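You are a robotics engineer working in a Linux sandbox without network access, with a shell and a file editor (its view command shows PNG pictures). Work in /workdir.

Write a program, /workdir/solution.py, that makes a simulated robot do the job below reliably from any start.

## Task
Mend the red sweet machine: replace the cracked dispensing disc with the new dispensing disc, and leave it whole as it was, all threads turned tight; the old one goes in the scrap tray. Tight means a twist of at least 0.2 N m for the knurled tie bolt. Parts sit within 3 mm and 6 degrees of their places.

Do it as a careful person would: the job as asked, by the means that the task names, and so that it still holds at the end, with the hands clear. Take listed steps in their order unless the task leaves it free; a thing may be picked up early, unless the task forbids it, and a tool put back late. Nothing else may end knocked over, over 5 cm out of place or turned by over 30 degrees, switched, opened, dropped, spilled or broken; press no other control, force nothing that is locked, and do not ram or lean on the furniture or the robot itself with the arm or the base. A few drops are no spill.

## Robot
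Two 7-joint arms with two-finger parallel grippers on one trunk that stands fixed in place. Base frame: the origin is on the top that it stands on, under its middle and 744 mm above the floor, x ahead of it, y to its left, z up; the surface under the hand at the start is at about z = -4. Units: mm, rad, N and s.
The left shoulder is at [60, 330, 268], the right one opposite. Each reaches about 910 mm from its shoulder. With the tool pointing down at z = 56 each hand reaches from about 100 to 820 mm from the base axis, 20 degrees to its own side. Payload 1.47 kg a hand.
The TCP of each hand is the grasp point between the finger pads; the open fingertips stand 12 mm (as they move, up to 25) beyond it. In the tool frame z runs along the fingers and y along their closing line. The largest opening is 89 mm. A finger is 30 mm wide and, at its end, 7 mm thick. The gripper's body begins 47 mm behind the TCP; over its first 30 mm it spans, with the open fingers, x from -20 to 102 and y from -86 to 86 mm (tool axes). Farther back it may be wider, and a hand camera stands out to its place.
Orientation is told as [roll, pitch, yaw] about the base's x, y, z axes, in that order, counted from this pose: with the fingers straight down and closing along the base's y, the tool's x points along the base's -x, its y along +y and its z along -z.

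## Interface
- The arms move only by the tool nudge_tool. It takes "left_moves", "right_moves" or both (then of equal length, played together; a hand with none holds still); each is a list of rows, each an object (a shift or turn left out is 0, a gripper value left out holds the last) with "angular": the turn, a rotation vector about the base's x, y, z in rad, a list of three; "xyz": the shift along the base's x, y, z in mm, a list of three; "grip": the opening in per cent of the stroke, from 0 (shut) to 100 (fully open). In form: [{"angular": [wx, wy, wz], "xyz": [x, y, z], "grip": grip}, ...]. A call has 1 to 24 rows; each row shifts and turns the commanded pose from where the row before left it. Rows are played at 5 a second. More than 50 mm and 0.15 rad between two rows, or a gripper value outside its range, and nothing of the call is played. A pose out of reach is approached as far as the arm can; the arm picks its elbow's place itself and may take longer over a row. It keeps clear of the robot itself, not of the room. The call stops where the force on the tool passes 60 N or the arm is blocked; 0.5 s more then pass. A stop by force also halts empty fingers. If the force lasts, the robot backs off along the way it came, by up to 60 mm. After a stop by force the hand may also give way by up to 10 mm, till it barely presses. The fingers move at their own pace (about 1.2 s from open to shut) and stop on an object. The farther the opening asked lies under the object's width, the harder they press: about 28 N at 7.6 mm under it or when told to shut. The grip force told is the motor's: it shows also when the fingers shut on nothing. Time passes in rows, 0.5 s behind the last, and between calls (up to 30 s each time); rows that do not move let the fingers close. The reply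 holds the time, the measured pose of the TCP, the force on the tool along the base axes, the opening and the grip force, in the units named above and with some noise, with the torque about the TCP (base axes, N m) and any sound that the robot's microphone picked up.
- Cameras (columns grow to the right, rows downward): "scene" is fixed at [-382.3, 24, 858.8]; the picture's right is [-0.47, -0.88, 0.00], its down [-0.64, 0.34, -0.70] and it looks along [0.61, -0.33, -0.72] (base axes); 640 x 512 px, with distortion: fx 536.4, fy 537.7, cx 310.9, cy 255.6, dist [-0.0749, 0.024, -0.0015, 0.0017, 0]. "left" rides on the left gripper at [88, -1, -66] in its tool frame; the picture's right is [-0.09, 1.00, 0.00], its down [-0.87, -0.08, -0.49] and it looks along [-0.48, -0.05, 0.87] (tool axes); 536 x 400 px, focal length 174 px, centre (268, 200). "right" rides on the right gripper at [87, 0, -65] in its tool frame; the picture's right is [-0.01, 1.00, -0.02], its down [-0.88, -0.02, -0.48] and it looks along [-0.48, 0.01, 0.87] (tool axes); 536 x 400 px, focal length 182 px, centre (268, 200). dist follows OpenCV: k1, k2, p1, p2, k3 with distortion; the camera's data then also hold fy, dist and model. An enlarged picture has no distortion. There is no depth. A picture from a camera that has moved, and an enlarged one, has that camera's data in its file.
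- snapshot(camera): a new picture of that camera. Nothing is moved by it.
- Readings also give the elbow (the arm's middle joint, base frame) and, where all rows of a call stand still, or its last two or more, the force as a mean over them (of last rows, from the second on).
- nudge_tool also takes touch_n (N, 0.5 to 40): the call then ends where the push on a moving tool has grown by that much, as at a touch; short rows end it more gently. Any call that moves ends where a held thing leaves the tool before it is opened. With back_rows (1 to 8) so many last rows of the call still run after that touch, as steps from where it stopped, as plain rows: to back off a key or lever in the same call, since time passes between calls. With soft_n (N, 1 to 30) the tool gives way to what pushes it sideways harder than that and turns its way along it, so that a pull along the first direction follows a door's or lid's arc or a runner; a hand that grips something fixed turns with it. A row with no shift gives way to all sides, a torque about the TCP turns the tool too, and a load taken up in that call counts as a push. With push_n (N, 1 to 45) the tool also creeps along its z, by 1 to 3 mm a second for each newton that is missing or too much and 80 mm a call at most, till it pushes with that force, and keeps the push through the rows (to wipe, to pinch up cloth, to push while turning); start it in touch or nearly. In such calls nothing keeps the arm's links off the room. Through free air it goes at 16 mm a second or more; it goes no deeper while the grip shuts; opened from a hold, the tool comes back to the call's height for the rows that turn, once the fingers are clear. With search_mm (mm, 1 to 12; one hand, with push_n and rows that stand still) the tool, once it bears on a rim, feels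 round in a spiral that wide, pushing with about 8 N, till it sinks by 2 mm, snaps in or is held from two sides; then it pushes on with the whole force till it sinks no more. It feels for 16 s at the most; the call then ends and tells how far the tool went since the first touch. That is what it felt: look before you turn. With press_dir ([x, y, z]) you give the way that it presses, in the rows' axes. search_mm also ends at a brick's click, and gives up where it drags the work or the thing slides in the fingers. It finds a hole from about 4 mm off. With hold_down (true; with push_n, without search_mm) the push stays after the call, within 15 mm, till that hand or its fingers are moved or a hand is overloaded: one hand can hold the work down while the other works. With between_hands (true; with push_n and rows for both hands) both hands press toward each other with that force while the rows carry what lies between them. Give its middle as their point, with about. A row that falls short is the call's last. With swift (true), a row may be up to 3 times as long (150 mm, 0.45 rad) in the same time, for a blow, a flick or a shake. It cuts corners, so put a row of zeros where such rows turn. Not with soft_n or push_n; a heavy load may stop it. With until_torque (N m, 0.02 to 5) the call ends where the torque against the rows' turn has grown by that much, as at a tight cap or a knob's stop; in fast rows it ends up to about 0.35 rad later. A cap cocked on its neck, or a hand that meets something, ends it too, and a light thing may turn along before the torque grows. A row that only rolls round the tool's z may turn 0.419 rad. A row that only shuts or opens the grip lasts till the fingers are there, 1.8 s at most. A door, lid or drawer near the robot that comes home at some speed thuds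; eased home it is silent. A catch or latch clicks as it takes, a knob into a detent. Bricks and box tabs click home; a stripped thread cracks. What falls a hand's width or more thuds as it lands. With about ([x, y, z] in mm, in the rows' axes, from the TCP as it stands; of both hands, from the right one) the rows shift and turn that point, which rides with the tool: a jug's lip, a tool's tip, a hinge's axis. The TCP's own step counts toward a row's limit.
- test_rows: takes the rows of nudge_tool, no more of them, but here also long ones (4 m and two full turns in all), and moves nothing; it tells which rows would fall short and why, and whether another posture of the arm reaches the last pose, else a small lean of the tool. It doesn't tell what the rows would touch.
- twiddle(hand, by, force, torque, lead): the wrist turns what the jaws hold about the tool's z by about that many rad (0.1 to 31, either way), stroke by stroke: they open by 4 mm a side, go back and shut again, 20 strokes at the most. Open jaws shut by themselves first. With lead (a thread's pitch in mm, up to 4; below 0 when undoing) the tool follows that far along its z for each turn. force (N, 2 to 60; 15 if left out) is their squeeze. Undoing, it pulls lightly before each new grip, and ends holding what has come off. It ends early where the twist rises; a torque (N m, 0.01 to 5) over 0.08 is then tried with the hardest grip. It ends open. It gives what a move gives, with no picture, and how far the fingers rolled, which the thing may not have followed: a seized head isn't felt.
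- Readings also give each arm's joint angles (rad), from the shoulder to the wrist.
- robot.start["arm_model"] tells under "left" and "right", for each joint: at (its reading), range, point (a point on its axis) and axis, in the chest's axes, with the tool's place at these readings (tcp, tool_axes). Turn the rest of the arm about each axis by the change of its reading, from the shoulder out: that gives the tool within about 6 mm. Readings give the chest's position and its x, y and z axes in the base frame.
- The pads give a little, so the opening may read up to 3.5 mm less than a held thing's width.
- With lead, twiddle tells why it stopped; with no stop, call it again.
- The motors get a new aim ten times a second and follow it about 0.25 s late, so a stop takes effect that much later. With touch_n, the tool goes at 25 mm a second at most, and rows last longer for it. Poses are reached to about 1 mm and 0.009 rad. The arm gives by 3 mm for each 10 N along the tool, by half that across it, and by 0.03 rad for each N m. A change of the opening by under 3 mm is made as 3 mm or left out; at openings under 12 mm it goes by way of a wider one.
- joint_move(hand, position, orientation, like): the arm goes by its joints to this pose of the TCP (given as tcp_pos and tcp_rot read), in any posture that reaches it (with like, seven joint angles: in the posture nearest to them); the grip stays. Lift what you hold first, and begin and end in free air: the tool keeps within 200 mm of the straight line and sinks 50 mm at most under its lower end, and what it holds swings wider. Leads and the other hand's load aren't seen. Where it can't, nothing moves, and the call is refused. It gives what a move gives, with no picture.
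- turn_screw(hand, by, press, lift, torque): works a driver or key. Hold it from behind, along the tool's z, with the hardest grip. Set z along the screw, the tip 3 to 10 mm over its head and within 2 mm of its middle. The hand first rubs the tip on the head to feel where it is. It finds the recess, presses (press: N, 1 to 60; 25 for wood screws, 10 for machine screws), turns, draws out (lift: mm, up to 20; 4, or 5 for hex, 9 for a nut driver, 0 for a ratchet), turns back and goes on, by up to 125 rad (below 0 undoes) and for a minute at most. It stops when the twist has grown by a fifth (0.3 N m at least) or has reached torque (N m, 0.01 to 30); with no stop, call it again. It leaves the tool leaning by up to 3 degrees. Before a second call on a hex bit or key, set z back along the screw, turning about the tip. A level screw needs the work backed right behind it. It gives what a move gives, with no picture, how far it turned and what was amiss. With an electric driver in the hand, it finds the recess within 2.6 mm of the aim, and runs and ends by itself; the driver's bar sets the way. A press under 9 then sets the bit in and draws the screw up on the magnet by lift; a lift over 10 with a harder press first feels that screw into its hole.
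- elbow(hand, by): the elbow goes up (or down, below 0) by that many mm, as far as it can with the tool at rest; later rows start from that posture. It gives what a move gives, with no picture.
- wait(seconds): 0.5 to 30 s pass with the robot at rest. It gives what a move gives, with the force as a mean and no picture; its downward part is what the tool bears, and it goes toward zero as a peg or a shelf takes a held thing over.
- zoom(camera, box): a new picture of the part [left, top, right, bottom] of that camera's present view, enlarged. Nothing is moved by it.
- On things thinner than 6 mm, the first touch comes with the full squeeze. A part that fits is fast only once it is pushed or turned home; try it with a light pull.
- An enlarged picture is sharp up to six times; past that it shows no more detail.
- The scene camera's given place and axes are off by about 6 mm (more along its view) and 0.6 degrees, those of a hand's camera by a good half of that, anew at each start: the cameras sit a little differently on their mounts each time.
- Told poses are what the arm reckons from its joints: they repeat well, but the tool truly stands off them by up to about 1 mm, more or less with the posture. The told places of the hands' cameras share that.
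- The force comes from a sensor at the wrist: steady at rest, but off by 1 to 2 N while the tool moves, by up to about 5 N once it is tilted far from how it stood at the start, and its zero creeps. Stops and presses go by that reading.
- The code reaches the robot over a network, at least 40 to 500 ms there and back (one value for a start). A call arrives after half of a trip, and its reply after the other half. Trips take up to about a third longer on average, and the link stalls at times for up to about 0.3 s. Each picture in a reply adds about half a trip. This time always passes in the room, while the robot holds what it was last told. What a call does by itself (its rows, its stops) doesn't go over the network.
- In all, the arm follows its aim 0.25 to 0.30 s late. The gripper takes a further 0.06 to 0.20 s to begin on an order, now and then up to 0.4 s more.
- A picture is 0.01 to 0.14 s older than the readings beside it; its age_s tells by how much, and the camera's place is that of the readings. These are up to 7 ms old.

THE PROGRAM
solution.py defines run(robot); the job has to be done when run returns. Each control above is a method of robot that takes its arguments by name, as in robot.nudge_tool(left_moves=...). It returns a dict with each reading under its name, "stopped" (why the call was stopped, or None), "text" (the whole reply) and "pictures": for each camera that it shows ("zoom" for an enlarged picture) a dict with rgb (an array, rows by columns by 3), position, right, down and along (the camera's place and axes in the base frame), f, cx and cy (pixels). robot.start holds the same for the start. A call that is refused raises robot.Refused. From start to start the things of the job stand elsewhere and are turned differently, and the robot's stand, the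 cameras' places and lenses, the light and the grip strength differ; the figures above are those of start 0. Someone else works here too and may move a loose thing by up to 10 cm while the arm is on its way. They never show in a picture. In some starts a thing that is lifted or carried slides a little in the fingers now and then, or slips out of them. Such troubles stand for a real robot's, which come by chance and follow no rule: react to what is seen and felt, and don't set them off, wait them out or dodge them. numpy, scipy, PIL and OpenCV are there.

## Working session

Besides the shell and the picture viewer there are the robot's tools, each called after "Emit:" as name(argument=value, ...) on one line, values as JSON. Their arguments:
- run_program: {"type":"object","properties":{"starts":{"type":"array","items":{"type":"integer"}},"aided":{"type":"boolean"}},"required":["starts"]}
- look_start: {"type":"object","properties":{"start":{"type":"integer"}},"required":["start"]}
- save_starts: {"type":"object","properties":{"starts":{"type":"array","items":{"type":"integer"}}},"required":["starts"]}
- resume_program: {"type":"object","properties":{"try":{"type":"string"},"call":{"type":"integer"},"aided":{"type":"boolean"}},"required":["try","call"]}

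Start 0 reads:
t: 0.0
left_tcp_pos: [316.7, -49.2, 406.3]
left_tcp_rot: [0.0, 0.0, -0.002]
left_force: [0.1, 0.0, 0.0]
left_wrist_torque: [0.0, 0.02, 0.0]
left_grip_width: 88.8
left_finger_force: 0.0
left_joint angles: [0.906, -0.033, 0.068, 1.566, 0.002, 1.609, -2.168]
left_elbow: [84.0, 294.0, 562.9]
right_tcp_pos: [359.9, -435.6, 393.1]
right_tcp_rot: [0.002, 0.002, 0.0]
right_force: [0.0, 0.0, 0.0]
right_wrist_torque: [0.0, 0.0, 0.0]
right_grip_width: 88.8
right_finger_force: 0.0
right_joint angles: [-1.011, -0.59, 0.443, 2.033, 0.243, 1.651, 2.527]
right_elbow: [13.0, -212.7, 538.0]
chest position: [-0.0, -0.1, 267.9]
chest axes: [[1.0, -0.0004, 0.0], [0.0004, 1.0, 0.0], [0.0, 0.0, 1.0]]
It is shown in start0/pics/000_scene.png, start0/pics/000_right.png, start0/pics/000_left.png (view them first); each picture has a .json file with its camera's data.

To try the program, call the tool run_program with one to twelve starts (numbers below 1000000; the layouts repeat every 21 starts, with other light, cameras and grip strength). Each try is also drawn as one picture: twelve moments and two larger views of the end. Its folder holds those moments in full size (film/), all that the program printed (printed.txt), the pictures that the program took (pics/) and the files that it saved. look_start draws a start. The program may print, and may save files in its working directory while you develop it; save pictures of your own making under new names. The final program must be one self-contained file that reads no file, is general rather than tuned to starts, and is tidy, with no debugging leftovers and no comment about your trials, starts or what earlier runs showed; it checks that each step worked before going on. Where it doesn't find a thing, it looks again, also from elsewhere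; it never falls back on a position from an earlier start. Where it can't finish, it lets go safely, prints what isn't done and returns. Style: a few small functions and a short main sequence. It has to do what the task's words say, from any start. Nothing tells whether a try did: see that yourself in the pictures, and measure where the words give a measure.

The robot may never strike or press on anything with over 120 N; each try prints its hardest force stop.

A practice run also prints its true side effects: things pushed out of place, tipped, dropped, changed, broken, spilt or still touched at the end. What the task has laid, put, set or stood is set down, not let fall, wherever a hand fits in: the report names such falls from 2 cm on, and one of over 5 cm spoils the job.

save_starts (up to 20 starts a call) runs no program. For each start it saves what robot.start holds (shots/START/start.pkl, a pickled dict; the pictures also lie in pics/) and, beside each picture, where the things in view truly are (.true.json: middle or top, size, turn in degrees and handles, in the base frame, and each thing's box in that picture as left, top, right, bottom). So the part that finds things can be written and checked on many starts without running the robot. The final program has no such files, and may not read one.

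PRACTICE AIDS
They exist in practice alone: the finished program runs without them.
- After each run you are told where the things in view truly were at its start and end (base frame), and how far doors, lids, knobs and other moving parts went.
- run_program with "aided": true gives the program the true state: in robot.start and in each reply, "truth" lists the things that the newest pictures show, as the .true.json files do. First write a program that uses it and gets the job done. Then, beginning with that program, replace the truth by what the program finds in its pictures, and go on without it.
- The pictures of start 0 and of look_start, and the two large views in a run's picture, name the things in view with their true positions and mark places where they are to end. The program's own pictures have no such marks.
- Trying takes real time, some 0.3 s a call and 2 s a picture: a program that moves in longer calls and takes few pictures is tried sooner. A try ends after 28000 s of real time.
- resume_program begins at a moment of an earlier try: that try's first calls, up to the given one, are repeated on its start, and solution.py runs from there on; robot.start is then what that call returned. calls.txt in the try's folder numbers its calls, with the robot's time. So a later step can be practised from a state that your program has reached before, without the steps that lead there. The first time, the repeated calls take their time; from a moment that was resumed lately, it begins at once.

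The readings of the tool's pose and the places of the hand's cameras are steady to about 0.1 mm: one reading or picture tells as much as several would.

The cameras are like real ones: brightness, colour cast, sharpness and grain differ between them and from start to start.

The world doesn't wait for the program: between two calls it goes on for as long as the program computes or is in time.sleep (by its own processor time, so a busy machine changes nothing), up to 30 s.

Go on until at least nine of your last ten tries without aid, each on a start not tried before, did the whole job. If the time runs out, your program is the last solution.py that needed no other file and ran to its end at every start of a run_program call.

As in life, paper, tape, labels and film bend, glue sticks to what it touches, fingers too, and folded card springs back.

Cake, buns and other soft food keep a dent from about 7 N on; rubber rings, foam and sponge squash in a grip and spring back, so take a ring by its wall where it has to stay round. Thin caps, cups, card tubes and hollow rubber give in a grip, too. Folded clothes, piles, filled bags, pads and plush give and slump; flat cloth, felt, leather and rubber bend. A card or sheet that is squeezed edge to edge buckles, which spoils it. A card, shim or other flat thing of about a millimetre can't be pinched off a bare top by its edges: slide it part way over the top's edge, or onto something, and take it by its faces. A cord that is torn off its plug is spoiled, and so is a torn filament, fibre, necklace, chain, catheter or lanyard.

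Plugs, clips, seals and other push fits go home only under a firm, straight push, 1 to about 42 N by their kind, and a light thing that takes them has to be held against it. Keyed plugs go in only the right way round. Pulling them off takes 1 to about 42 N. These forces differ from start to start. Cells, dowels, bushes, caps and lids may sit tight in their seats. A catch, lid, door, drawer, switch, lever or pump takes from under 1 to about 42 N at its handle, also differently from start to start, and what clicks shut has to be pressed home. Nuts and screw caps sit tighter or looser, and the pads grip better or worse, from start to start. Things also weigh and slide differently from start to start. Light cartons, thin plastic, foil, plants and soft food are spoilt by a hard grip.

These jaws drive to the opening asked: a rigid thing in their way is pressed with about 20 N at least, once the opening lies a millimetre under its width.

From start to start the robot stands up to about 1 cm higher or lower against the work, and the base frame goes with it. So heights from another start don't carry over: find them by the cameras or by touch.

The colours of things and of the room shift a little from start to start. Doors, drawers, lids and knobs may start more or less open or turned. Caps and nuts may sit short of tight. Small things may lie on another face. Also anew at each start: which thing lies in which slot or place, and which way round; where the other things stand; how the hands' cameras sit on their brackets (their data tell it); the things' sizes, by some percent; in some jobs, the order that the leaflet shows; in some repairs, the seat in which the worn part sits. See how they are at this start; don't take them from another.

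```bash
cd /workdir && ls -laR . | head -50 && cat start0/pics/*.json; nproc; python3 -c "import cv2, numpy, scipy; print(cv2.__version__, numpy.__version__, scipy.__version__)"; pip list 2>/dev/null
```

```text
.:
total 16
drwxr-xr-x  4 agent agent 4096 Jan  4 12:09 .
drwxr-xr-x 22 root  root  4096 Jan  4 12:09 ..
drwxr-xr-x  2 agent agent 4096 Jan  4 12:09 pics
drwxr-xr-x  3 agent agent 4096 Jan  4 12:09 start0

./pics:
total 8
drwxr-xr-x 2 agent agent 4096 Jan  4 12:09 .
drwxr-xr-x 4 agent agent 4096 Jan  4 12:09 ..

./start0:
total 12
drwxr-xr-x 3 agent agent 4096 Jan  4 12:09 .
drwxr-xr-x 4 agent agent 4096 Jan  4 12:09 ..
drwxr-xr-x 2 agent agent 4096 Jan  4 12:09 pics

./start0/pics:
total 1032
drwxr-xr-x 2 agent agent   4096 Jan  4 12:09 .
drwxr-xr-x 3 agent agent   4096 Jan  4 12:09 ..
-rw-r--r-- 1 agent agent    197 Jan  1  1970 000_left.json
-rw-r--r-- 1 agent agent 281034 Jan  1  1970 000_left.png
-rw-r--r-- 1 agent agent    194 Jan  1  1970 000_right.json
-rw-r--r-- 1 agent agent 312272 Jan  1  1970 000_right.png
-rw-r--r-- 1 agent agent    274 Jan  1  1970 000_scene.json
-rw-r--r-- 1 agent agent 435946 Jan  1  1970 000_scene.png
{"position": [229.6, -50.0, 474.0], "right": [0.0917, 0.9958, -0.0052], "down": [0.8689, -0.0775, 0.4889], "along": [0.4864, -0.0494, -0.8723], "f": 174.2, "cx": 268.0, "cy": 200.0, "age_s": 0.126}{"position": [273.3, -434.9, 458.4], "right": [0.0125, 0.9997, 0.0209], "down": [0.875, -0.0211, 0.4838], "along": [0.484, 0.0124, -0.8749], "f": 181.7, "cx": 268.0, "cy": 200.0, "age_s": 0.133}{"position": [-382.3, 24.0, 858.8], "right": [-0.4681, -0.8837, 0.0], "down": [-0.6351, 0.3364, -0.6953], "along": [0.6144, -0.3254, -0.7187], "f": 536.4, "cx": 310.9, "cy": 255.6, "fy": 537.7, "dist": [-0.0749, 0.024, -0.0015, 0.0017, 0], "model":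 "radial", "age_s": 0.117}2
4.12.0 2.3.5 1.16.1
```

View /workdir/start0/pics/000_scene.png

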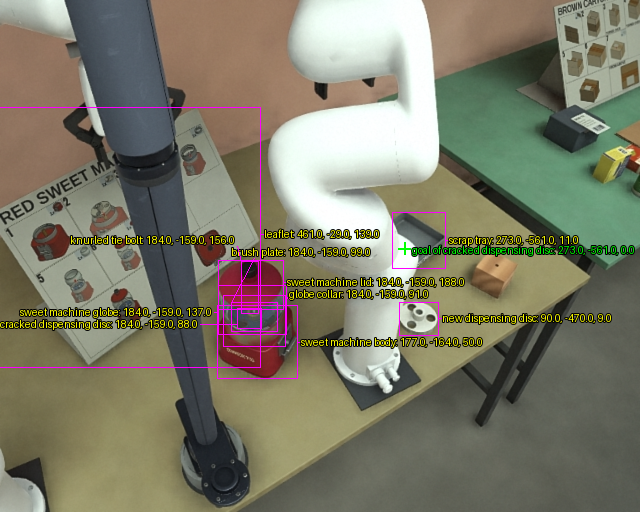

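View /workdir/start0/pics/000_right.png

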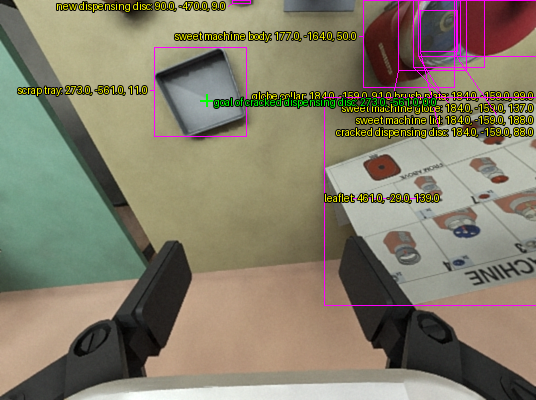

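View /workdir/start0/pics/000_left.png

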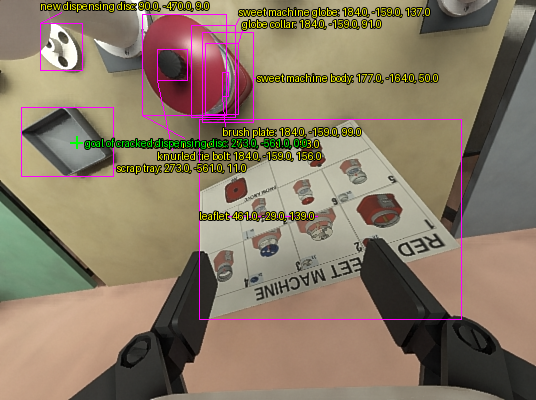

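Emit:
save_starts(starts=[0,1,2,3,4,5,6,7,8,9,10,11,12,13,14,15,16,17,18,19])

```text
shots/0: start.pkl, pics/000_scene.true.json, pics/000_right.true.json, pics/000_left.true.json
shots/1: start.pkl, pics/000_scene.true.json, pics/000_right.true.json, pics/000_left.true.json
shots/2: start.pkl, pics/000_scene.true.json, pics/000_right.true.json, pics/000_left.true.json
shots/3: start.pkl, pics/000_scene.true.json, pics/000_right.true.json, pics/000_left.true.json
shots/4: start.pkl, pics/000_scene.true.json, pics/000_right.true.json, pics/000_left.true.json
shots/5: start.pkl, pics/000_scene.true.json, pics/000_right.true.json, pics/000_left.true.json
shots/6: start.pkl, pics/000_scene.true.json, pics/000_right.true.json, pics/000_left.true.json
shots/7: start.pkl, pics/000_scene.true.json, pics/000_right.true.json, pics/000_left.true.json
shots/8: start.pkl, pics/000_scene.true.json, pics/000_right.true.json, pics/000_left.true.json
shots/9: start.pkl, pics/000_scene.true.json, pics/000_right.true.json, pics/000_left.true.json
shots/10: start.pkl, pics/000_scene.true.json, pics/000_right.true.json, pics/000_left.true.json
shots/11: start.pkl, pics/000_scene.true.json, pics/000_right.true.json, pics/000_left.true.json
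shots/12: start.pkl, pics/000_scene.true.json, pics/000_right.true.json, pics/000_left.true.json
shots/13: start.pkl, pics/000_scene.true.json, pics/000_right.true.json, pics/000_left.true.json
shots/14: start.pkl, pics/000_scene.true.json, pics/000_right.true.json, pics/000_left.true.json
shots/15: start.pkl, pics/000_scene.true.json, pics/000_right.true.json, pics/000_left.true.json
shots/16: start.pkl, pics/000_scene.true.json, pics/000_right.true.json, pics/000_left.true.json
shots/17: start.pkl, pics/000_scene.true.json, pics/000_right.true.json, pics/000_left.true.json
shots/18: start.pkl, pics/000_scene.true.json, pics/000_right.true.json, pics/000_left.true.json
shots/19: start.pkl, pics/000_scene.true.json, pics/000_right.true.json, pics/000_left.true.json
```

```bash
cd /workdir && ls -R shots/0; cat shots/0/pics/000_scene.true.json; echo; python3 -c "
import pickle
d=pickle.load(open('shots/0/start.pkl','rb'))
for k,v in d.items():
    if k=='pictures':
        for c,p in v.items(): print(c,{a:(b if a!='rgb' else b.shape) for a,b in p.items()})
    else: print(k,':',v)
"
```

```text
shots/0:
pics
start.pkl

shots/0/pics:
000_left.json
000_left.png
000_left.true.json
000_right.json
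000_right.png
000_right.true.json
000_scene.json
000_scene.png
000_scene.true.json
{"time_s": 0.0, "things": [{"name": "sweet machine body", "centre": [177.0, -164.0, 50.0], "size": [126.0, 142.0, 108.0], "yaw": -53.0, "tilt": 0, "foot_top_z": [-4.0, 104.0], "box": [217, 305, 297, 378]}, {"name": "new dispensing disc", "centre": [90.0, -470.0, 9.0], "size": [75.0, 75.0, 27.0], "yaw": 84.0, "tilt": 0, "foot_top_z": [-4.0, 23.0], "box": [399, 302, 438, 335]}, {"name": "brush plate", "centre": [184.0, -159.0, 99.0], "size": [85.0, 85.0, 24.0], "yaw": -53.0, "tilt": 0, "foot_top_z": [87.0, 111.0], "box": [231, 302, 277, 331]}, {"name": "globe collar", "centre": [184.0, -159.0, 91.0], "size": [109.0, 109.0, 32.0], "yaw": -53.0, "tilt": 0, "foot_top_z": [75.0, 106.0], "box": [223, 295, 285, 346]}, {"name": "sweet machine globe", "centre": [184.0, -159.0, 137.0], "size": [117.0, 114.0, 79.0], "yaw": -53.0, "tilt": 0, "foot_top_z": [98.0, 177.0], "box": [218, 285, 286, 334]}, {"name": "sweet machine lid", "centre": [184.0, -159.0, 188.0], "size": [104.0, 104.0, 36.0], "yaw": -53.0, "tilt": 0, "foot_top_z": [170.0, 207.0], "box": [218, 260, 283, 309]}, {"name": "knurled tie bolt", "centre": [184.0, -159.0, 156.0], "size": [28.0, 28.0, 132.0], "yaw": -53.0, "tilt": 0, "foot_top_z": [90.0, 221.0], "box": [241, 261, 258, 313]}, {"name": "cracked dispensing disc", "centre": [184.0, -159.0, 88.0], "size": [75.0, 75.0, 27.0], "yaw": -53.0, "tilt": 0, "foot_top_z": [75.0, 102.0], "box": [237, 308, 261, 328]}, {"name": "gum scrap", "top": [273.0, -561.0, 0.0], "size": [143.0, 119.0], "yaw": -74.0}, {"name": "leaflet", "centre": [461.0, -29.0, 139.0], "size": [454.0, 208.0, 287.0], "yaw": -70.0, "tilt": 0, "foot_top_z": [-4.0, 283.0], "box": [-12, 107, 260, 367]}, {"name": "scrap tray", "centre":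 [273.0, -561.0, 11.0], "size": [149.0, 124.0, 30.0], "yaw": -74.0, "tilt": 0, "foot_top_z": [-4.0, 26.0], "box": [392, 212, 445, 268]}]}
stopped : None
text : t: 0.0
left_tcp_pos: [316.7, -49.2, 406.3]
left_tcp_rot: [0.0, 0.0, -0.002]
left_force: [0.1, 0.0, 0.0]
left_wrist_torque: [0.0, 0.02, 0.0]
left_grip_width: 88.8
left_finger_force: 0.0
left_joint angles: [0.906, -0.033, 0.068, 1.566, 0.002, 1.609, -2.168]
left_elbow: [84.0, 294.0, 562.9]
right_tcp_pos: [359.9, -435.6, 393.1]
right_tcp_rot: [0.002, 0.002, 0.0]
right_force: [0.0, 0.0, 0.0]
right_wrist_torque: [0.0, 0.0, 0.0]
right_grip_width: 88.8
right_finger_force: 0.0
right_joint angles: [-1.011, -0.59, 0.443, 2.033, 0.243, 1.651, 2.527]
right_elbow: [13.0, -212.7, 538.0]
chest position: [-0.0, -0.1, 267.9]
chest axes: [[1.0, -0.0004, 0.0], [0.0004, 1.0, 0.0], [0.0, 0.0, 1.0]]
t : 0.0
left_tcp_pos : [316.7, -49.2, 406.3]
left_tcp_rot : [0.0, 0.0, -0.002]
left_force : [0.1, 0.0, 0.0]
left_wrist_torque : [0.0, 0.02, 0.0]
left_grip_width : 88.8
left_finger_force : 0.0
left_joint angles : [0.906, -0.033, 0.068, 1.566, 0.002, 1.609, -2.168]
left_elbow : [84.0, 294.0, 562.9]
right_tcp_pos : [359.9, -435.6, 393.1]
right_tcp_rot : [0.002, 0.002, 0.0]
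right_force : [0.0, 0.0, 0.0]
right_wrist_torque : [0.0, 0.0, 0.0]
right_grip_width : 88.8
right_finger_force : 0.0
right_joint angles : [-1.011, -0.59, 0.443, 2.033, 0.243, 1.651, 2.527]
right_elbow : [13.0, -212.7, 538.0]
chest position : [-0.0, -0.1, 267.9]
chest axes : [[1.0, -0.0004, 0.0], [0.0004, 1.0, 0.0], [0.0, 0.0, 1.0]]
scene {'position': array([-382.3,   24. ,  858.8]), 'right': array([-0.4681, -0.8837,  0.    ]), 'down': array([-0.6351,  0.3364, -0.6953]), 'along': array([ 0.6144, -0.3254, -0.7187]), 'f': 536.4, 'cx': 310.9, 'cy': 255.6, 'fy': 537.7, 'dist': array([-0.0749,  0.024 , -0.0015,  0.0017,  0.    ]), 'model': 'radial', 'age_s': 0.117, 'rgb': (512, 640, 3)}
right {'position': array([ 273.3, -434.9,  458.4]), 'right': array([0.0125, 0.9997, 0.0209]), 'down': array([ 0.875 , -0.0211,  0.4838]), 'along': array([ 0.484 ,  0.0124, -0.8749]), 'f': 181.7, 'cx': 268.0, 'cy': 200.0, 'age_s': 0.133, 'rgb': (400, 536, 3)}
left {'position': array([229.6, -50. , 474. ]), 'right': array([ 0.0917,  0.9958, -0.0052]), 'down': array([ 0.8689, -0.0775,  0.4889]), 'along': array([ 0.4864, -0.0494, -0.8723]), 'f': 174.2, 'cx': 268.0, 'cy': 200.0, 'age_s': 0.126, 'rgb': (400, 536, 3)}
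arm_model : {'left': {'at': [0.90565, -0.03368, 0.06842, 1.56626, 0.00209, 1.60919, -2.16805], 'range': [[-3.05433, 3.05433], [-2.02458, 2.05949], [-3.05433, 3.05433], [-0.05236, 3.15905], [-3.05433, 3.05433], [-1.65806, 3.10669], [-3.05433, 3.05433]], 'point': [[60.0, 330.0, 0.0], [60.0, 330.0, 0.0], [53.9, 337.8, 292.9], [83.4, 294.4, 294.6], [273.9, 13.6, 385.2], [273.9, 13.6, 385.2], [316.6, -49.3, 288.2]], 'axis': [[0.0, 0.0, -1.0], [0.7869, 0.6171, 0.0], [0.0208, -0.0265, -0.9994], [0.8272, 0.5619, 0.0023], [-0.5614, 0.8266, -0.0382], [0.8272, 0.5619, 0.0002], [0.0, -0.0002, 1.0]], 'slides': [False, False, False, False, False, False, False], 'tcp': [316.6, -49.2, 138.4], 'tool_axes': [[-1.0, 0.0006, 0.0], [0.0006, 1.0, 0.0002], [0.0, 0.0002, -1.0]]}, 'right': {'at': [-1.01089, -0.58922, 0.44314, 2.03261, 0.24208, 1.65143, 2.52654], 'range': [[-3.05433, 3.05433], [-2.02458, 2.05949], [-3.05433, 3.05433], [-0.05236, 3.15905], [-3.05433, 3.05433], [-1.65806, 3.10669], [-3.05433, 3.05433]], 'point': [[60.0, -330.0, 0.0], [60.0, -330.0, 0.0], [-26.5, -192.0, 243.6], [13.5, -213.5, 270.0], [298.1, -392.0, 372.1], [298.1, -392.0, 372.1], [360.1, -435.8, 275.0]], 'axis': [[0.0, 0.0, 1.0], [0.8473, 0.5311, 0.0], [-0.2952, 0.4709, 0.8313], [0.5761, 0.7819, -0.2383], [0.8139, -0.5756, 0.0791], [0.5773, 0.8165, 0.0006], [-0.0009, 0.0014, -1.0]], 'slides': [False, False, False, False, False, False, False], 'tcp': [360.0, -435.6, 125.2], 'tool_axes': [[-1.0, 0.0004, 0.0009], [0.0004, 1.0, 0.0014], [-0.0009, 0.0014, -1.0]]}}
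```

```bash
cd /workdir && python3 -c "
import json,pickle
for s in range(20):
    T={}
    for c in ['scene','left','right']:
        for t in json.load(open(f'shots/{s}/pics/000_{c}.true.json'))['things']:
            T.setdefault(t['name'],dict(t,cams=''))['cams']+=c[0]
    d=pickle.load(open(f'shots/{s}/start.pkl','rb'))
    print('---',s,d['left_tcp_pos'],d['right_tcp_pos'],d['pictures']['scene']['position'])
    for n,t in T.items():
        print('  ',n,t.get('centre',t.get('top')),t['size'],t['yaw'],t.get('tilt'),t.get('foot_top_z'),t['cams'])
"
python3 -c "
from PIL import Image
for k in range(0,20,6):
    im=Image.new('RGB',(640*3,512*2))
    for i in range(6):
        if k+i<20: im.paste(Image.open(f'/workdir/shots/{k+i}/pics/000_scene.png'),(640*(i%3),512*(i//3)))
    im.save(f'/tmp/m{k}.png')
"
```

```text
--- 0 [316.7, -49.2, 406.3] [359.9, -435.6, 393.1] [-382.3   24.   858.8]
   sweet machine body [177.0, -164.0, 50.0] [126.0, 142.0, 108.0] -53.0 0 [-4.0, 104.0] slr
   new dispensing disc [90.0, -470.0, 9.0] [75.0, 75.0, 27.0] 84.0 0 [-4.0, 23.0] slr
   brush plate [184.0, -159.0, 99.0] [85.0, 85.0, 24.0] -53.0 0 [87.0, 111.0] slr
   globe collar [184.0, -159.0, 91.0] [109.0, 109.0, 32.0] -53.0 0 [75.0, 106.0] slr
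   sweet machine globe [184.0, -159.0, 137.0] [117.0, 114.0, 79.0] -53.0 0 [98.0, 177.0] slr
   sweet machine lid [184.0, -159.0, 188.0] [104.0, 104.0, 36.0] -53.0 0 [170.0, 207.0] slr
   knurled tie bolt [184.0, -159.0, 156.0] [28.0, 28.0, 132.0] -53.0 0 [90.0, 221.0] slr
   cracked dispensing disc [184.0, -159.0, 88.0] [75.0, 75.0, 27.0] -53.0 0 [75.0, 102.0] slr
   gum scrap [273.0, -561.0, 0.0] [143.0, 119.0] -74.0 None None slr
   leaflet [461.0, -29.0, 139.0] [454.0, 208.0, 287.0] -70.0 0 [-4.0, 283.0] slr
   scrap tray [273.0, -561.0, 11.0] [149.0, 124.0, 30.0] -74.0 0 [-4.0, 26.0] slr
--- 1 [455.7, 81.7, 402.0] [303.1, -247.9, 453.7] [1811.6 -588.4 1356.1]
   sweet machine body [440.0, -162.0, 54.0] [139.0, 156.0, 118.0] 131.0 0 [-5.0, 113.0] slr
   new dispensing disc [291.0, -65.0, 9.0] [82.0, 82.0, 30.0] -139.0 0 [-5.0, 24.0] slr
   brush plate [434.0, -168.0, 108.0] [94.0, 94.0, 27.0] 131.0 0 [95.0, 121.0] slr
   globe collar [434.0, -168.0, 99.0] [120.0, 120.0, 35.0] 131.0 0 [81.0, 116.0] slr
   sweet machine globe [434.0, -168.0, 150.0] [128.0, 125.0, 87.0] 131.0 0 [107.0, 193.0] slr
   sweet machine lid [434.0, -168.0, 206.0] [114.0, 114.0, 40.0] 131.0 0 [186.0, 226.0] slr
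   knurled tie bolt [434.0, -168.0, 170.0] [31.0, 31.0, 145.0] 131.0 0 [98.0, 242.0] slr
   cracked dispensing disc [434.0, -168.0, 96.0] [82.0, 82.0, 30.0] 131.0 0 [81.0, 111.0] slr
   gum scrap [139.0, 87.0, -2.0] [140.0, 128.0] 140.0 None None slr
   bolt stand [289.0, 239.0, 25.0] [71.0, 71.0, 61.0] 170.0 0 [-5.0, 56.0] slr
--- 2 [391.1, 25.5, 442.4] [319.2, -375.4, 407.2] [1676.5 -625.8 1254.2]
   sweet machine body [420.0, -193.0, 55.0] [137.0, 155.0, 117.0] 167.0 0 [-3.0, 114.0] slr
   new dispensing disc [349.0, 72.0, 11.0] [82.0, 82.0, 29.0] -166.0 0 [-3.0, 26.0] slr
   brush plate [418.0, -202.0, 109.0] [93.0, 93.0, 26.0] 167.0 0 [96.0, 123.0] slr
   globe collar [418.0, -202.0, 100.0] [119.0, 119.0, 34.0] 167.0 0 [83.0, 117.0] slr
   sweet machine globe [418.0, -202.0, 151.0] [127.0, 124.0, 86.0] 167.0 0 [108.0, 194.0] slr
   sweet machine lid [418.0, -202.0, 206.0] [113.0, 113.0, 39.0] 167.0 0 [187.0, 226.0] slr
   knurled tie bolt [418.0, -202.0, 171.0] [30.0, 30.0, 143.0] 167.0 0 [99.0, 242.0] slr
   cracked dispensing disc [418.0, -202.0, 97.0] [82.0, 82.0, 29.0] 167.0 0 [83.0, 112.0] slr
   gum scrap [95.0, 154.0, 1.0] [140.0, 117.0] 113.0 None None slr
   leaflet [313.0, -521.0, 124.0] [404.0, 185.0, 255.0] 129.0 0 [-3.0, 252.0] slr
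--- 3 [308.1, 434.0, 456.5] [319.7, 28.8, 382.4] [-496.5 -588.4 1081.3]
   sweet machine body [179.0, 169.0, 53.0] [134.0, 151.0, 114.0] -137.0 0 [-4.0, 110.0] slr
   new dispensing disc [27.0, 115.0, 10.0] [80.0, 80.0, 29.0] 85.0 0 [-4.0, 24.0] slr
   brush plate [185.0, 163.0, 105.0] [90.0, 90.0, 26.0] -137.0 0 [93.0, 118.0] slr
   globe collar [185.0, 163.0, 96.0] [116.0, 116.0, 33.0] -137.0 0 [79.0, 113.0] slr
   sweet machine globe [185.0, 163.0, 146.0] [124.0, 121.0, 84.0] -137.0 0 [104.0, 188.0] slr
   sweet machine lid [185.0, 163.0, 200.0] [110.0, 110.0, 38.0] -137.0 0 [181.0, 219.0] slr
   knurled tie bolt [185.0, 163.0, 165.0] [30.0, 30.0, 140.0] -137.0 0 [95.0, 235.0] slr
   cracked dispensing disc [185.0, 163.0, 94.0] [80.0, 80.0, 29.0] -137.0 0 [79.0, 108.0] slr
   gum scrap [256.0, -139.0, 0.0] [140.0, 119.0] -76.0 None None slr
   scrap tray [256.0, -139.0, 12.0] [145.0, 124.0, 32.0] -76.0 0 [-4.0, 28.0] slr
   leaflet [515.0, 525.0, 133.0] [434.0, 199.0, 274.0] -89.0 0 [-4.0, 270.0] slr
--- 4 [340.6, 192.9, 414.3] [382.2, -83.5, 443.6] [-484.4  229.4  754.5]
   sweet machine body [142.0, 101.0, 50.0] [128.0, 144.0, 109.0] -77.0 0 [-5.0, 104.0] slr
   new dispensing disc [152.0, -156.0, 9.0] [76.0, 76.0, 27.0] -51.0 0 [-5.0, 22.0] slr
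   brush plate [150.0, 103.0, 100.0] [86.0, 86.0, 24.0] -77.0 0 [88.0, 112.0] slr
   globe collar [150.0, 103.0, 91.0] [111.0, 111.0, 32.0] -77.0 0 [75.0, 107.0] slr
   sweet machine globe [150.0, 103.0, 139.0] [119.0, 116.0, 80.0] -77.0 0 [99.0, 179.0] slr
   sweet machine lid [150.0, 103.0, 190.0] [106.0, 106.0, 37.0] -77.0 0 [172.0, 209.0] slr
   knurled tie bolt [150.0, 103.0, 157.0] [28.0, 28.0, 134.0] -77.0 0 [90.0, 224.0] slr
   cracked dispensing disc [150.0, 103.0, 89.0] [76.0, 76.0, 27.0] -77.0 0 [75.0, 102.0] slr
   gum scrap [302.0, -361.0, -1.0] [145.0, 127.0] -72.0 None None slr
   leaflet [463.0, 207.0, 139.0] [455.0, 209.0, 287.0] -67.0 0 [-5.0, 282.0] slr
--- 5 [351.8, 443.3, 445.5] [320.3, 15.1, 449.4] [-205.6 -338.6  955.3]
   sweet machine body [155.0, 160.0, 49.0] [126.0, 142.0, 108.0] -71.0 0 [-5.0, 103.0] slr
   new dispensing disc [-36.0, 143.0, 9.0] [75.0, 75.0, 27.0] -111.0 0 [-5.0, 22.0] slr
   brush plate [162.0, 162.0, 98.0] [85.0, 85.0, 24.0] -71.0 0 [86.0, 110.0] slr
   globe collar [162.0, 162.0, 90.0] [109.0, 109.0, 32.0] -71.0 0 [74.0, 105.0] slr
   sweet machine globe [162.0, 162.0, 136.0] [117.0, 114.0, 79.0] -71.0 0 [97.0, 176.0] slr
   sweet machine lid [162.0, 162.0, 187.0] [104.0, 104.0, 36.0] -71.0 0 [169.0, 205.0] slr
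   knurled tie bolt [162.0, 162.0, 154.0] [28.0, 28.0, 132.0] -71.0 0 [89.0, 220.0] slr
   cracked dispensing disc [162.0, 162.0, 87.0] [75.0, 75.0, 27.0] -71.0 0 [74.0, 101.0] slr
   gum scrap [176.0, -129.0, -1.0] [151.0, 118.0] -72.0 None None slr
   leaflet [468.0, 421.0, 130.0] [428.0, 196.0, 270.0] -93.0 0 [-5.0, 266.0] slr
--- 6 [361.7, 338.7, 371.8] [391.3, 11.0, 374.6] [1428.3  754.6  942.7]
   sweet machine body [588.0, 271.0, 45.0] [129.0, 145.0, 110.0] 152.0 0 [-10.0, 100.0] slr
   new dispensing disc [378.0, 247.0, 4.0] [77.0, 77.0, 27.0] -49.0 0 [-10.0, 18.0] slr
   brush plate [584.0, 263.0, 96.0] [87.0, 87.0, 25.0] 152.0 0 [83.0, 108.0] slr
   globe collar [584.0, 263.0, 87.0] [111.0, 111.0, 32.0] 152.0 0 [71.0, 103.0] slr
   sweet machine globe [584.0, 263.0, 135.0] [119.0, 116.0, 81.0] 152.0 0 [94.0, 175.0] slr
   sweet machine lid [584.0, 263.0, 187.0] [106.0, 106.0, 37.0] 152.0 0 [168.0, 205.0] slr
   knurled tie bolt [584.0, 263.0, 153.0] [28.0, 28.0, 135.0] 152.0 0 [86.0, 220.0] slr
   cracked dispensing disc [584.0, 263.0, 84.0] [77.0, 77.0, 27.0] 152.0 0 [71.0, 98.0] slr
   gum scrap [186.0, 91.0, -6.0] [146.0, 124.0] -167.0 None None slr
   bolt stand [186.0, 296.0, 23.0] [66.0, 66.0, 57.0] 65.0 90 [-10.0, 56.0] slr
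   scrap tray [186.0, 91.0, 4.0] [152.0, 130.0, 28.0] -167.0 0 [-10.0, 18.0] slr
   leaflet [702.0, -85.0, 130.0] [444.0, 204.0, 281.0] 173.0 0 [-10.0, 271.0] slr
--- 7 [287.8, 400.0, 465.4] [316.9, 48.3, 400.1] [-97.7  16.5 781.8]
   sweet machine body [210.0, 186.0, 56.0] [134.0, 151.0, 114.0] -114.0 0 [-1.0, 114.0] slr
   new dispensing disc [108.0, -6.0, 14.0] [80.0, 80.0, 29.0] -109.0 0 [-1.0, 28.0] slr
   brush plate [217.0, 182.0, 109.0] [90.0, 90.0, 26.0] -114.0 0 [96.0, 122.0] slr
   globe collar [217.0, 182.0, 100.0] [116.0, 116.0, 33.0] -114.0 0 [83.0, 117.0] slr
   sweet machine globe [217.0, 182.0, 150.0] [124.0, 121.0, 84.0] -114.0 0 [108.0, 191.0] slr
   sweet machine lid [217.0, 182.0, 204.0] [110.0, 110.0, 38.0] -114.0 0 [185.0, 223.0] slr
   knurled tie bolt [217.0, 182.0, 169.0] [30.0, 30.0, 140.0] -114.0 0 [99.0, 239.0] slr
   cracked dispensing disc [217.0, 182.0, 97.0] [80.0, 80.0, 29.0] -114.0 0 [83.0, 112.0] slr
   gum scrap [217.0, -116.0, 3.0] [139.0, 127.0] -112.0 None None slr
   leaflet [498.0, 432.0, 142.0] [451.0, 207.0, 285.0] -106.0 0 [-1.0, 285.0] slr
   scrap tray [217.0, -116.0, 15.0] [144.0, 133.0, 31.0] -112.0 0 [-1.0, 30.0] slr
--- 8 [318.0, -38.3, 467.1] [372.8, -530.8, 459.4] [ 693.9 -984.8  459.3]
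   sweet machine body [193.0, -176.0, 51.0] [137.0, 154.0, 117.0] 72.0 0 [-7.0, 110.0] slr
   new dispensing disc [205.0, 8.0, 7.0] [81.0, 81.0, 29.0] 57.0 0 [-7.0, 22.0] slr
   brush plate [185.0, -173.0, 105.0] [93.0, 93.0, 26.0] 72.0 0 [92.0, 118.0] slr
   globe collar [185.0, -173.0, 95.0] [119.0, 119.0, 34.0] 72.0 0 [78.0, 113.0] slr
   sweet machine globe [185.0, -173.0, 146.0] [127.0, 124.0, 86.0] 72.0 0 [104.0, 189.0] slr
   sweet machine lid [185.0, -173.0, 202.0] [113.0, 113.0, 39.0] 72.0 0 [182.0, 221.0] slr
   knurled tie bolt [185.0, -173.0, 166.0] [30.0, 30.0, 143.0] 72.0 0 [94.0, 238.0] slr
   cracked dispensing disc [185.0, -173.0, 93.0] [81.0, 81.0, 29.0] 72.0 0 [78.0, 108.0] slr
   gum scrap [87.0, 161.0, -3.0] [146.0, 133.0] 96.0 None None slr
--- 9 [295.5, 256.9, 466.3] [383.4, -81.8, 384.3] [ 951.3 -787.6  974. ]
   sweet machine body [472.0, 49.0, 52.0] [136.0, 153.0, 116.0] 31.0 0 [-6.0, 110.0] slr
   new dispensing disc [527.0, 387.0, 9.0] [81.0, 81.0, 29.0] 62.0 0 [-6.0, 23.0] slr
   brush plate [468.0, 57.0, 106.0] [92.0, 92.0, 26.0] 31.0 0 [93.0, 119.0] slr
   globe collar [468.0, 57.0, 96.0] [118.0, 118.0, 34.0] 31.0 0 [79.0, 113.0] slr
   sweet machine globe [468.0, 57.0, 147.0] [126.0, 123.0, 85.0] 31.0 0 [104.0, 189.0] slr
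   sweet machine lid [468.0, 57.0, 202.0] [112.0, 112.0, 39.0] 31.0 0 [182.0, 221.0] slr
   knurled tie bolt [468.0, 57.0, 166.0] [30.0, 30.0, 142.0] 31.0 0 [95.0, 237.0] slr
   cracked dispensing disc [468.0, 57.0, 94.0] [81.0, 81.0, 29.0] 31.0 0 [79.0, 108.0] slr
   gum scrap [391.0, 531.0, -2.0] [153.0, 128.0] 101.0 None None slr
   leaflet [218.0, 23.0, 136.0] [450.0, 206.0, 284.0] 78.0 0 [-6.0, 278.0] slr
--- 10 [383.5, 76.8, 420.7] [322.4, -221.8, 448.3] [ 979.1 -365.8 1061.5]
   sweet machine body [311.0, -73.0, 48.0] [133.0, 150.0, 114.0] 44.0 0 [-9.0, 104.0] slr
   new dispensing disc [308.0, 145.0, 5.0] [79.0, 79.0, 28.0] -172.0 0 [-9.0, 19.0] slr
   brush plate [305.0, -67.0, 100.0] [90.0, 90.0, 25.0] 44.0 0 [87.0, 113.0] slr
   globe collar [305.0, -67.0, 91.0] [115.0, 115.0, 33.0] 44.0 0 [74.0, 107.0] slr
   sweet machine globe [305.0, -67.0, 140.0] [123.0, 120.0, 83.0] 44.0 0 [99.0, 182.0] slr
   sweet machine lid [305.0, -67.0, 194.0] [110.0, 110.0, 38.0] 44.0 0 [175.0, 213.0] slr
   knurled tie bolt [305.0, -67.0, 159.0] [29.0, 29.0, 139.0] 44.0 0 [90.0, 229.0] slr
   cracked dispensing disc [305.0, -67.0, 88.0] [79.0, 79.0, 28.0] 44.0 0 [74.0, 102.0] slr
   gum scrap [116.0, 107.0, -5.0] [147.0, 133.0] 120.0 None None slr
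--- 11 [410.6, 313.7, 438.0] [377.0, -105.2, 436.4] [-306.7  394.   975. ]
   sweet machine body [201.0, 67.0, 55.0] [136.0, 153.0, 116.0] -29.0 0 [-3.0, 113.0] slr
   new dispensing disc [-13.0, 197.0, 12.0] [81.0, 81.0, 29.0] 134.0 0 [-3.0, 26.0] slr
   brush plate [205.0, 74.0, 109.0] [92.0, 92.0, 26.0] -29.0 0 [96.0, 122.0] slr
   globe collar [205.0, 74.0, 99.0] [118.0, 118.0, 34.0] -29.0 0 [82.0, 116.0] slr
   sweet machine globe [205.0, 74.0, 150.0] [126.0, 123.0, 85.0] -29.0 0 [107.0, 192.0] slr
   sweet machine lid [205.0, 74.0, 205.0] [112.0, 112.0, 39.0] -29.0 0 [185.0, 224.0] slr
   knurled tie bolt [205.0, 74.0, 169.0] [30.0, 30.0, 142.0] -29.0 0 [98.0, 240.0] slr
   cracked dispensing disc [205.0, 74.0, 97.0] [81.0, 81.0, 29.0] -29.0 0 [82.0, 111.0] slr
   gum scrap [224.0, -208.0, 1.0] [149.0, 117.0] -103.0 None None slr
   leaflet [469.0, 357.0, 136.0] [440.0, 202.0, 278.0] -77.0 0 [-3.0, 275.0] slr
--- 12 [319.6, 27.3, 405.2] [289.5, -263.8, 471.0] [ 966.5 -702.2  932.3]
   sweet machine body [474.0, -196.0, 55.0] [138.0, 155.0, 118.0] -13.0 0 [-4.0, 114.0] slr
   new dispensing disc [643.0, -360.0, 11.0] [82.0, 82.0, 29.0] -13.0 0 [-4.0, 26.0] slr
   brush plate [476.0, -187.0, 109.0] [93.0, 93.0, 26.0] -13.0 0 [96.0, 122.0] slr
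   globe collar [476.0, -187.0, 100.0] [119.0, 119.0, 34.0] -13.0 0 [82.0, 117.0] slr
   sweet machine globe [476.0, -187.0, 151.0] [128.0, 125.0, 86.0] -13.0 0 [108.0, 194.0] slr
   sweet machine lid [476.0, -187.0, 207.0] [114.0, 114.0, 40.0] -13.0 0 [187.0, 226.0] slr
   knurled tie bolt [476.0, -187.0, 171.0] [30.0, 30.0, 144.0] -13.0 0 [99.0, 243.0] slr
   cracked dispensing disc [476.0, -187.0, 97.0] [82.0, 82.0, 29.0] -13.0 0 [82.0, 112.0] slr
   gum scrap [882.0, -245.0, 0.0] [138.0, 125.0] -12.0 None None slr
   leaflet [429.0, 101.0, 136.0] [441.0, 202.0, 279.0] -6.0 0 [-4.0, 275.0] slr
--- 13 [391.1, -25.5, 402.7] [327.0, -330.7, 403.3] [-103.2  -11.9  776.7]
   sweet machine body [181.0, -147.0, 49.0] [135.0, 151.0, 115.0] -174.0 0 [-9.0, 106.0] slr
   new dispensing disc [-35.0, -231.0, 6.0] [80.0, 80.0, 29.0] 15.0 0 [-9.0, 20.0] slr
   brush plate [182.0, -156.0, 102.0] [91.0, 91.0, 26.0] -174.0 0 [89.0, 114.0] slr
   globe collar [182.0, -156.0, 92.0] [117.0, 117.0, 34.0] -174.0 0 [75.0, 109.0] slr
   sweet machine globe [182.0, -156.0, 142.0] [125.0, 122.0, 84.0] -174.0 0 [100.0, 184.0] slr
   sweet machine lid [182.0, -156.0, 197.0] [111.0, 111.0, 39.0] -174.0 0 [177.0, 216.0] slr
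   knurled tie bolt [182.0, -156.0, 161.0] [30.0, 30.0, 141.0] -174.0 0 [91.0, 232.0] slr
   cracked dispensing disc [182.0, -156.0, 90.0] [80.0, 80.0, 29.0] -174.0 0 [75.0, 104.0] slr
   gum scrap [227.0, -381.0, -5.0] [150.0, 121.0] -86.0 None None slr
   scrap tray [227.0, -381.0, 6.0] [157.0, 127.0, 30.0] -86.0 0 [-9.0, 21.0] slr
--- 14 [462.6, 26.0, 391.1] [326.3, -328.2, 414.1] [1144.7 -560.8  875.5]
   sweet machine body [617.0, -235.0, 54.0] [139.0, 157.0, 119.0] 7.0 0 [-6.0, 113.0] slr
   new dispensing disc [722.0, -409.0, 9.0] [83.0, 83.0, 30.0] -75.0 0 [-6.0, 24.0] slr
   brush plate [615.0, -227.0, 109.0] [94.0, 94.0, 27.0] 7.0 0 [95.0, 122.0] slr
   globe collar [615.0, -227.0, 99.0] [121.0, 121.0, 35.0] 7.0 0 [81.0, 116.0] slr
   sweet machine globe [615.0, -227.0, 151.0] [129.0, 126.0, 87.0] 7.0 0 [107.0, 194.0] slr
   sweet machine lid [615.0, -227.0, 207.0] [115.0, 115.0, 40.0] 7.0 0 [187.0, 227.0] slr
   knurled tie bolt [615.0, -227.0, 171.0] [31.0, 31.0, 146.0] 7.0 0 [98.0, 243.0] slr
   cracked dispensing disc [615.0, -227.0, 96.0] [83.0, 83.0, 30.0] 7.0 0 [81.0, 111.0] slr
   gum scrap [869.0, -231.0, -2.0] [138.0, 126.0] -16.0 None None slr
   leaflet [352.0, 84.0, 127.0] [421.0, 193.0, 266.0] -3.0 0 [-6.0, 260.0] slr
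--- 15 [463.0, -7.1, 367.6] [362.3, -481.7, 444.6] [1346.4  281.3 1060.2]
   sweet machine body [424.0, -326.0, 46.0] [132.0, 148.0, 112.0] 15.0 0 [-10.0, 103.0] slr
   new dispensing disc [458.0, -61.0, 4.0] [78.0, 78.0, 28.0] 16.0 0 [-10.0, 18.0] slr
   brush plate [422.0, -318.0, 98.0] [89.0, 89.0, 25.0] 15.0 0 [86.0, 111.0] slr
   globe collar [422.0, -318.0, 89.0] [114.0, 114.0, 33.0] 15.0 0 [73.0, 105.0] slr
   sweet machine globe [422.0, -318.0, 138.0] [122.0, 119.0, 82.0] 15.0 0 [97.0, 179.0] slr
   sweet machine lid [422.0, -318.0, 191.0] [108.0, 108.0, 38.0] 15.0 0 [172.0, 210.0] slr
   knurled tie bolt [422.0, -318.0, 157.0] [29.0, 29.0, 137.0] 15.0 0 [88.0, 225.0] slr
   cracked dispensing disc [422.0, -318.0, 87.0] [78.0, 78.0, 28.0] 15.0 0 [73.0, 101.0] slr
   gum scrap [351.0, 75.0, -5.0] [147.0, 134.0] 82.0 None None slr
   bolt stand [590.0, 60.0, 24.0] [68.0, 68.0, 58.0] -127.0 90 [-10.0, 58.0] slr
   scrap tray [351.0, 75.0, 6.0] [153.0, 140.0, 31.0] 82.0 0 [-10.0, 22.0] slr
--- 16 [318.4, -32.3, 399.0] [299.1, -417.1, 401.6] [-631.3  480.8  847.2]
   sweet machine body [157.0, -112.0, 49.0] [132.0, 149.0, 113.0] -164.0 0 [-7.0, 106.0] slr
   new dispensing disc [132.0, -443.0, 7.0] [79.0, 79.0, 28.0] 117.0 0 [-7.0, 21.0] slr
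   brush plate [160.0, -120.0, 101.0] [89.0, 89.0, 25.0] -164.0 0 [89.0, 114.0] slr
   globe collar [160.0, -120.0, 92.0] [115.0, 115.0, 33.0] -164.0 0 [76.0, 109.0] slr
   sweet machine globe [160.0, -120.0, 141.0] [123.0, 120.0, 83.0] -164.0 0 [100.0, 183.0] slr
   sweet machine lid [160.0, -120.0, 195.0] [109.0, 109.0, 38.0] -164.0 0 [176.0, 214.0] slr
   knurled tie bolt [160.0, -120.0, 160.0] [29.0, 29.0, 138.0] -164.0 0 [91.0, 229.0] slr
   cracked dispensing disc [160.0, -120.0, 90.0] [79.0, 79.0, 28.0] -164.0 0 [76.0, 104.0] slr
   gum scrap [235.0, -595.0, -3.0] [147.0, 131.0] -85.0 None None slr
   leaflet [467.0, -66.0, 128.0] [426.0, 196.0, 269.0] -75.0 0 [-7.0, 262.0] slr
   scrap tray [235.0, -595.0, 9.0] [153.0, 138.0, 32.0] -85.0 0 [-7.0, 25.0] slr
--- 17 [391.0, -24.1, 399.3] [399.5, -477.2, 369.1] [727.7 369.9 912.3]
   sweet machine body [121.0, -116.0, 45.0] [129.0, 145.0, 110.0] 94.0 0 [-10.0, 100.0] slr
   new dispensing disc [319.0, -41.0, 4.0] [77.0, 77.0, 28.0] -55.0 0 [-10.0, 18.0] slr
   brush plate [113.0, -116.0, 96.0] [87.0, 87.0, 25.0] 94.0 0 [84.0, 108.0] slr
   globe collar [113.0, -116.0, 87.0] [112.0, 112.0, 32.0] 94.0 0 [71.0, 103.0] slr
   sweet machine globe [113.0, -116.0, 135.0] [120.0, 117.0, 81.0] 94.0 0 [95.0, 175.0] slr
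   sweet machine lid [113.0, -116.0, 187.0] [106.0, 106.0, 37.0] 94.0 0 [169.0, 206.0] slr
   knurled tie bolt [113.0, -116.0, 153.0] [28.0, 28.0, 135.0] 94.0 0 [86.0, 221.0] slr
   cracked dispensing disc [113.0, -116.0, 85.0] [77.0, 77.0, 28.0] 94.0 0 [71.0, 98.0] slr
   gum scrap [307.0, 216.0, -6.0] [141.0, 127.0] 37.0 None None slr
   bolt stand [506.0, 62.0, 23.0] [66.0, 66.0, 57.0] 99.0 90 [-10.0, 57.0] slr
--- 18 [391.9, -12.2, 407.2] [342.1, -311.2, 373.6] [ 880.1 -694.8  786.9]
   sweet machine body [475.0, -179.0, 49.0] [129.0, 145.0, 110.0] -27.0 0 [-6.0, 104.0] slr
   new dispensing disc [630.0, -341.0, 8.0] [77.0, 77.0, 28.0] 105.0 0 [-6.0, 22.0] slr
   brush plate [478.0, -172.0, 100.0] [87.0, 87.0, 25.0] -27.0 0 [88.0, 112.0] slr
   globe collar [478.0, -172.0, 91.0] [112.0, 112.0, 32.0] -27.0 0 [75.0, 107.0] slr
   sweet machine globe [478.0, -172.0, 139.0] [119.0, 116.0, 81.0] -27.0 0 [99.0, 179.0] slr
   sweet machine lid [478.0, -172.0, 191.0] [106.0, 106.0, 37.0] -27.0 0 [173.0, 210.0] slr
   knurled tie bolt [478.0, -172.0, 157.0] [28.0, 28.0, 135.0] -27.0 0 [90.0, 225.0] slr
   cracked dispensing disc [478.0, -172.0, 89.0] [77.0, 77.0, 28.0] -27.0 0 [75.0, 102.0] slr
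   gum scrap [663.0, -179.0, -1.0] [151.0, 115.0] -101.0 None None slr
   leaflet [353.0, 91.0, 125.0] [415.0, 190.0, 262.0] -20.0 0 [-6.0, 256.0] slr
--- 19 [320.1, -15.4, 443.8] [394.3, -508.2, 371.7] [-219.5  359.8  830.7]
   sweet machine body [28.0, -169.0, 48.0] [129.0, 145.0, 110.0] -138.0 0 [-7.0, 103.0] slr
   new dispensing disc [-83.0, -407.0, 6.0] [77.0, 77.0, 28.0] 111.0 0 [-7.0, 20.0] slr
   brush plate [33.0, -175.0, 98.0] [87.0, 87.0, 25.0] -138.0 0 [86.0, 111.0] slr
   globe collar [33.0, -175.0, 89.0] [112.0, 112.0, 32.0] -138.0 0 [73.0, 106.0] slr
   sweet machine globe [33.0, -175.0, 137.0] [120.0, 117.0, 81.0] -138.0 0 [97.0, 178.0] slr
   sweet machine lid [33.0, -175.0, 190.0] [106.0, 106.0, 37.0] -138.0 0 [171.0, 208.0] slr
   knurled tie bolt [33.0, -175.0, 156.0] [28.0, 28.0, 135.0] -138.0 0 [88.0, 223.0] slr
   cracked dispensing disc [33.0, -175.0, 87.0] [77.0, 77.0, 28.0] -138.0 0 [73.0, 101.0] slr
   gum scrap [130.0, -609.0, -4.0] [136.0, 122.0] -72.0 None None slr
   leaflet [325.0, -18.0, 126.0] [424.0, 194.0, 268.0] -91.0 0 [-7.0, 260.0] slr
```

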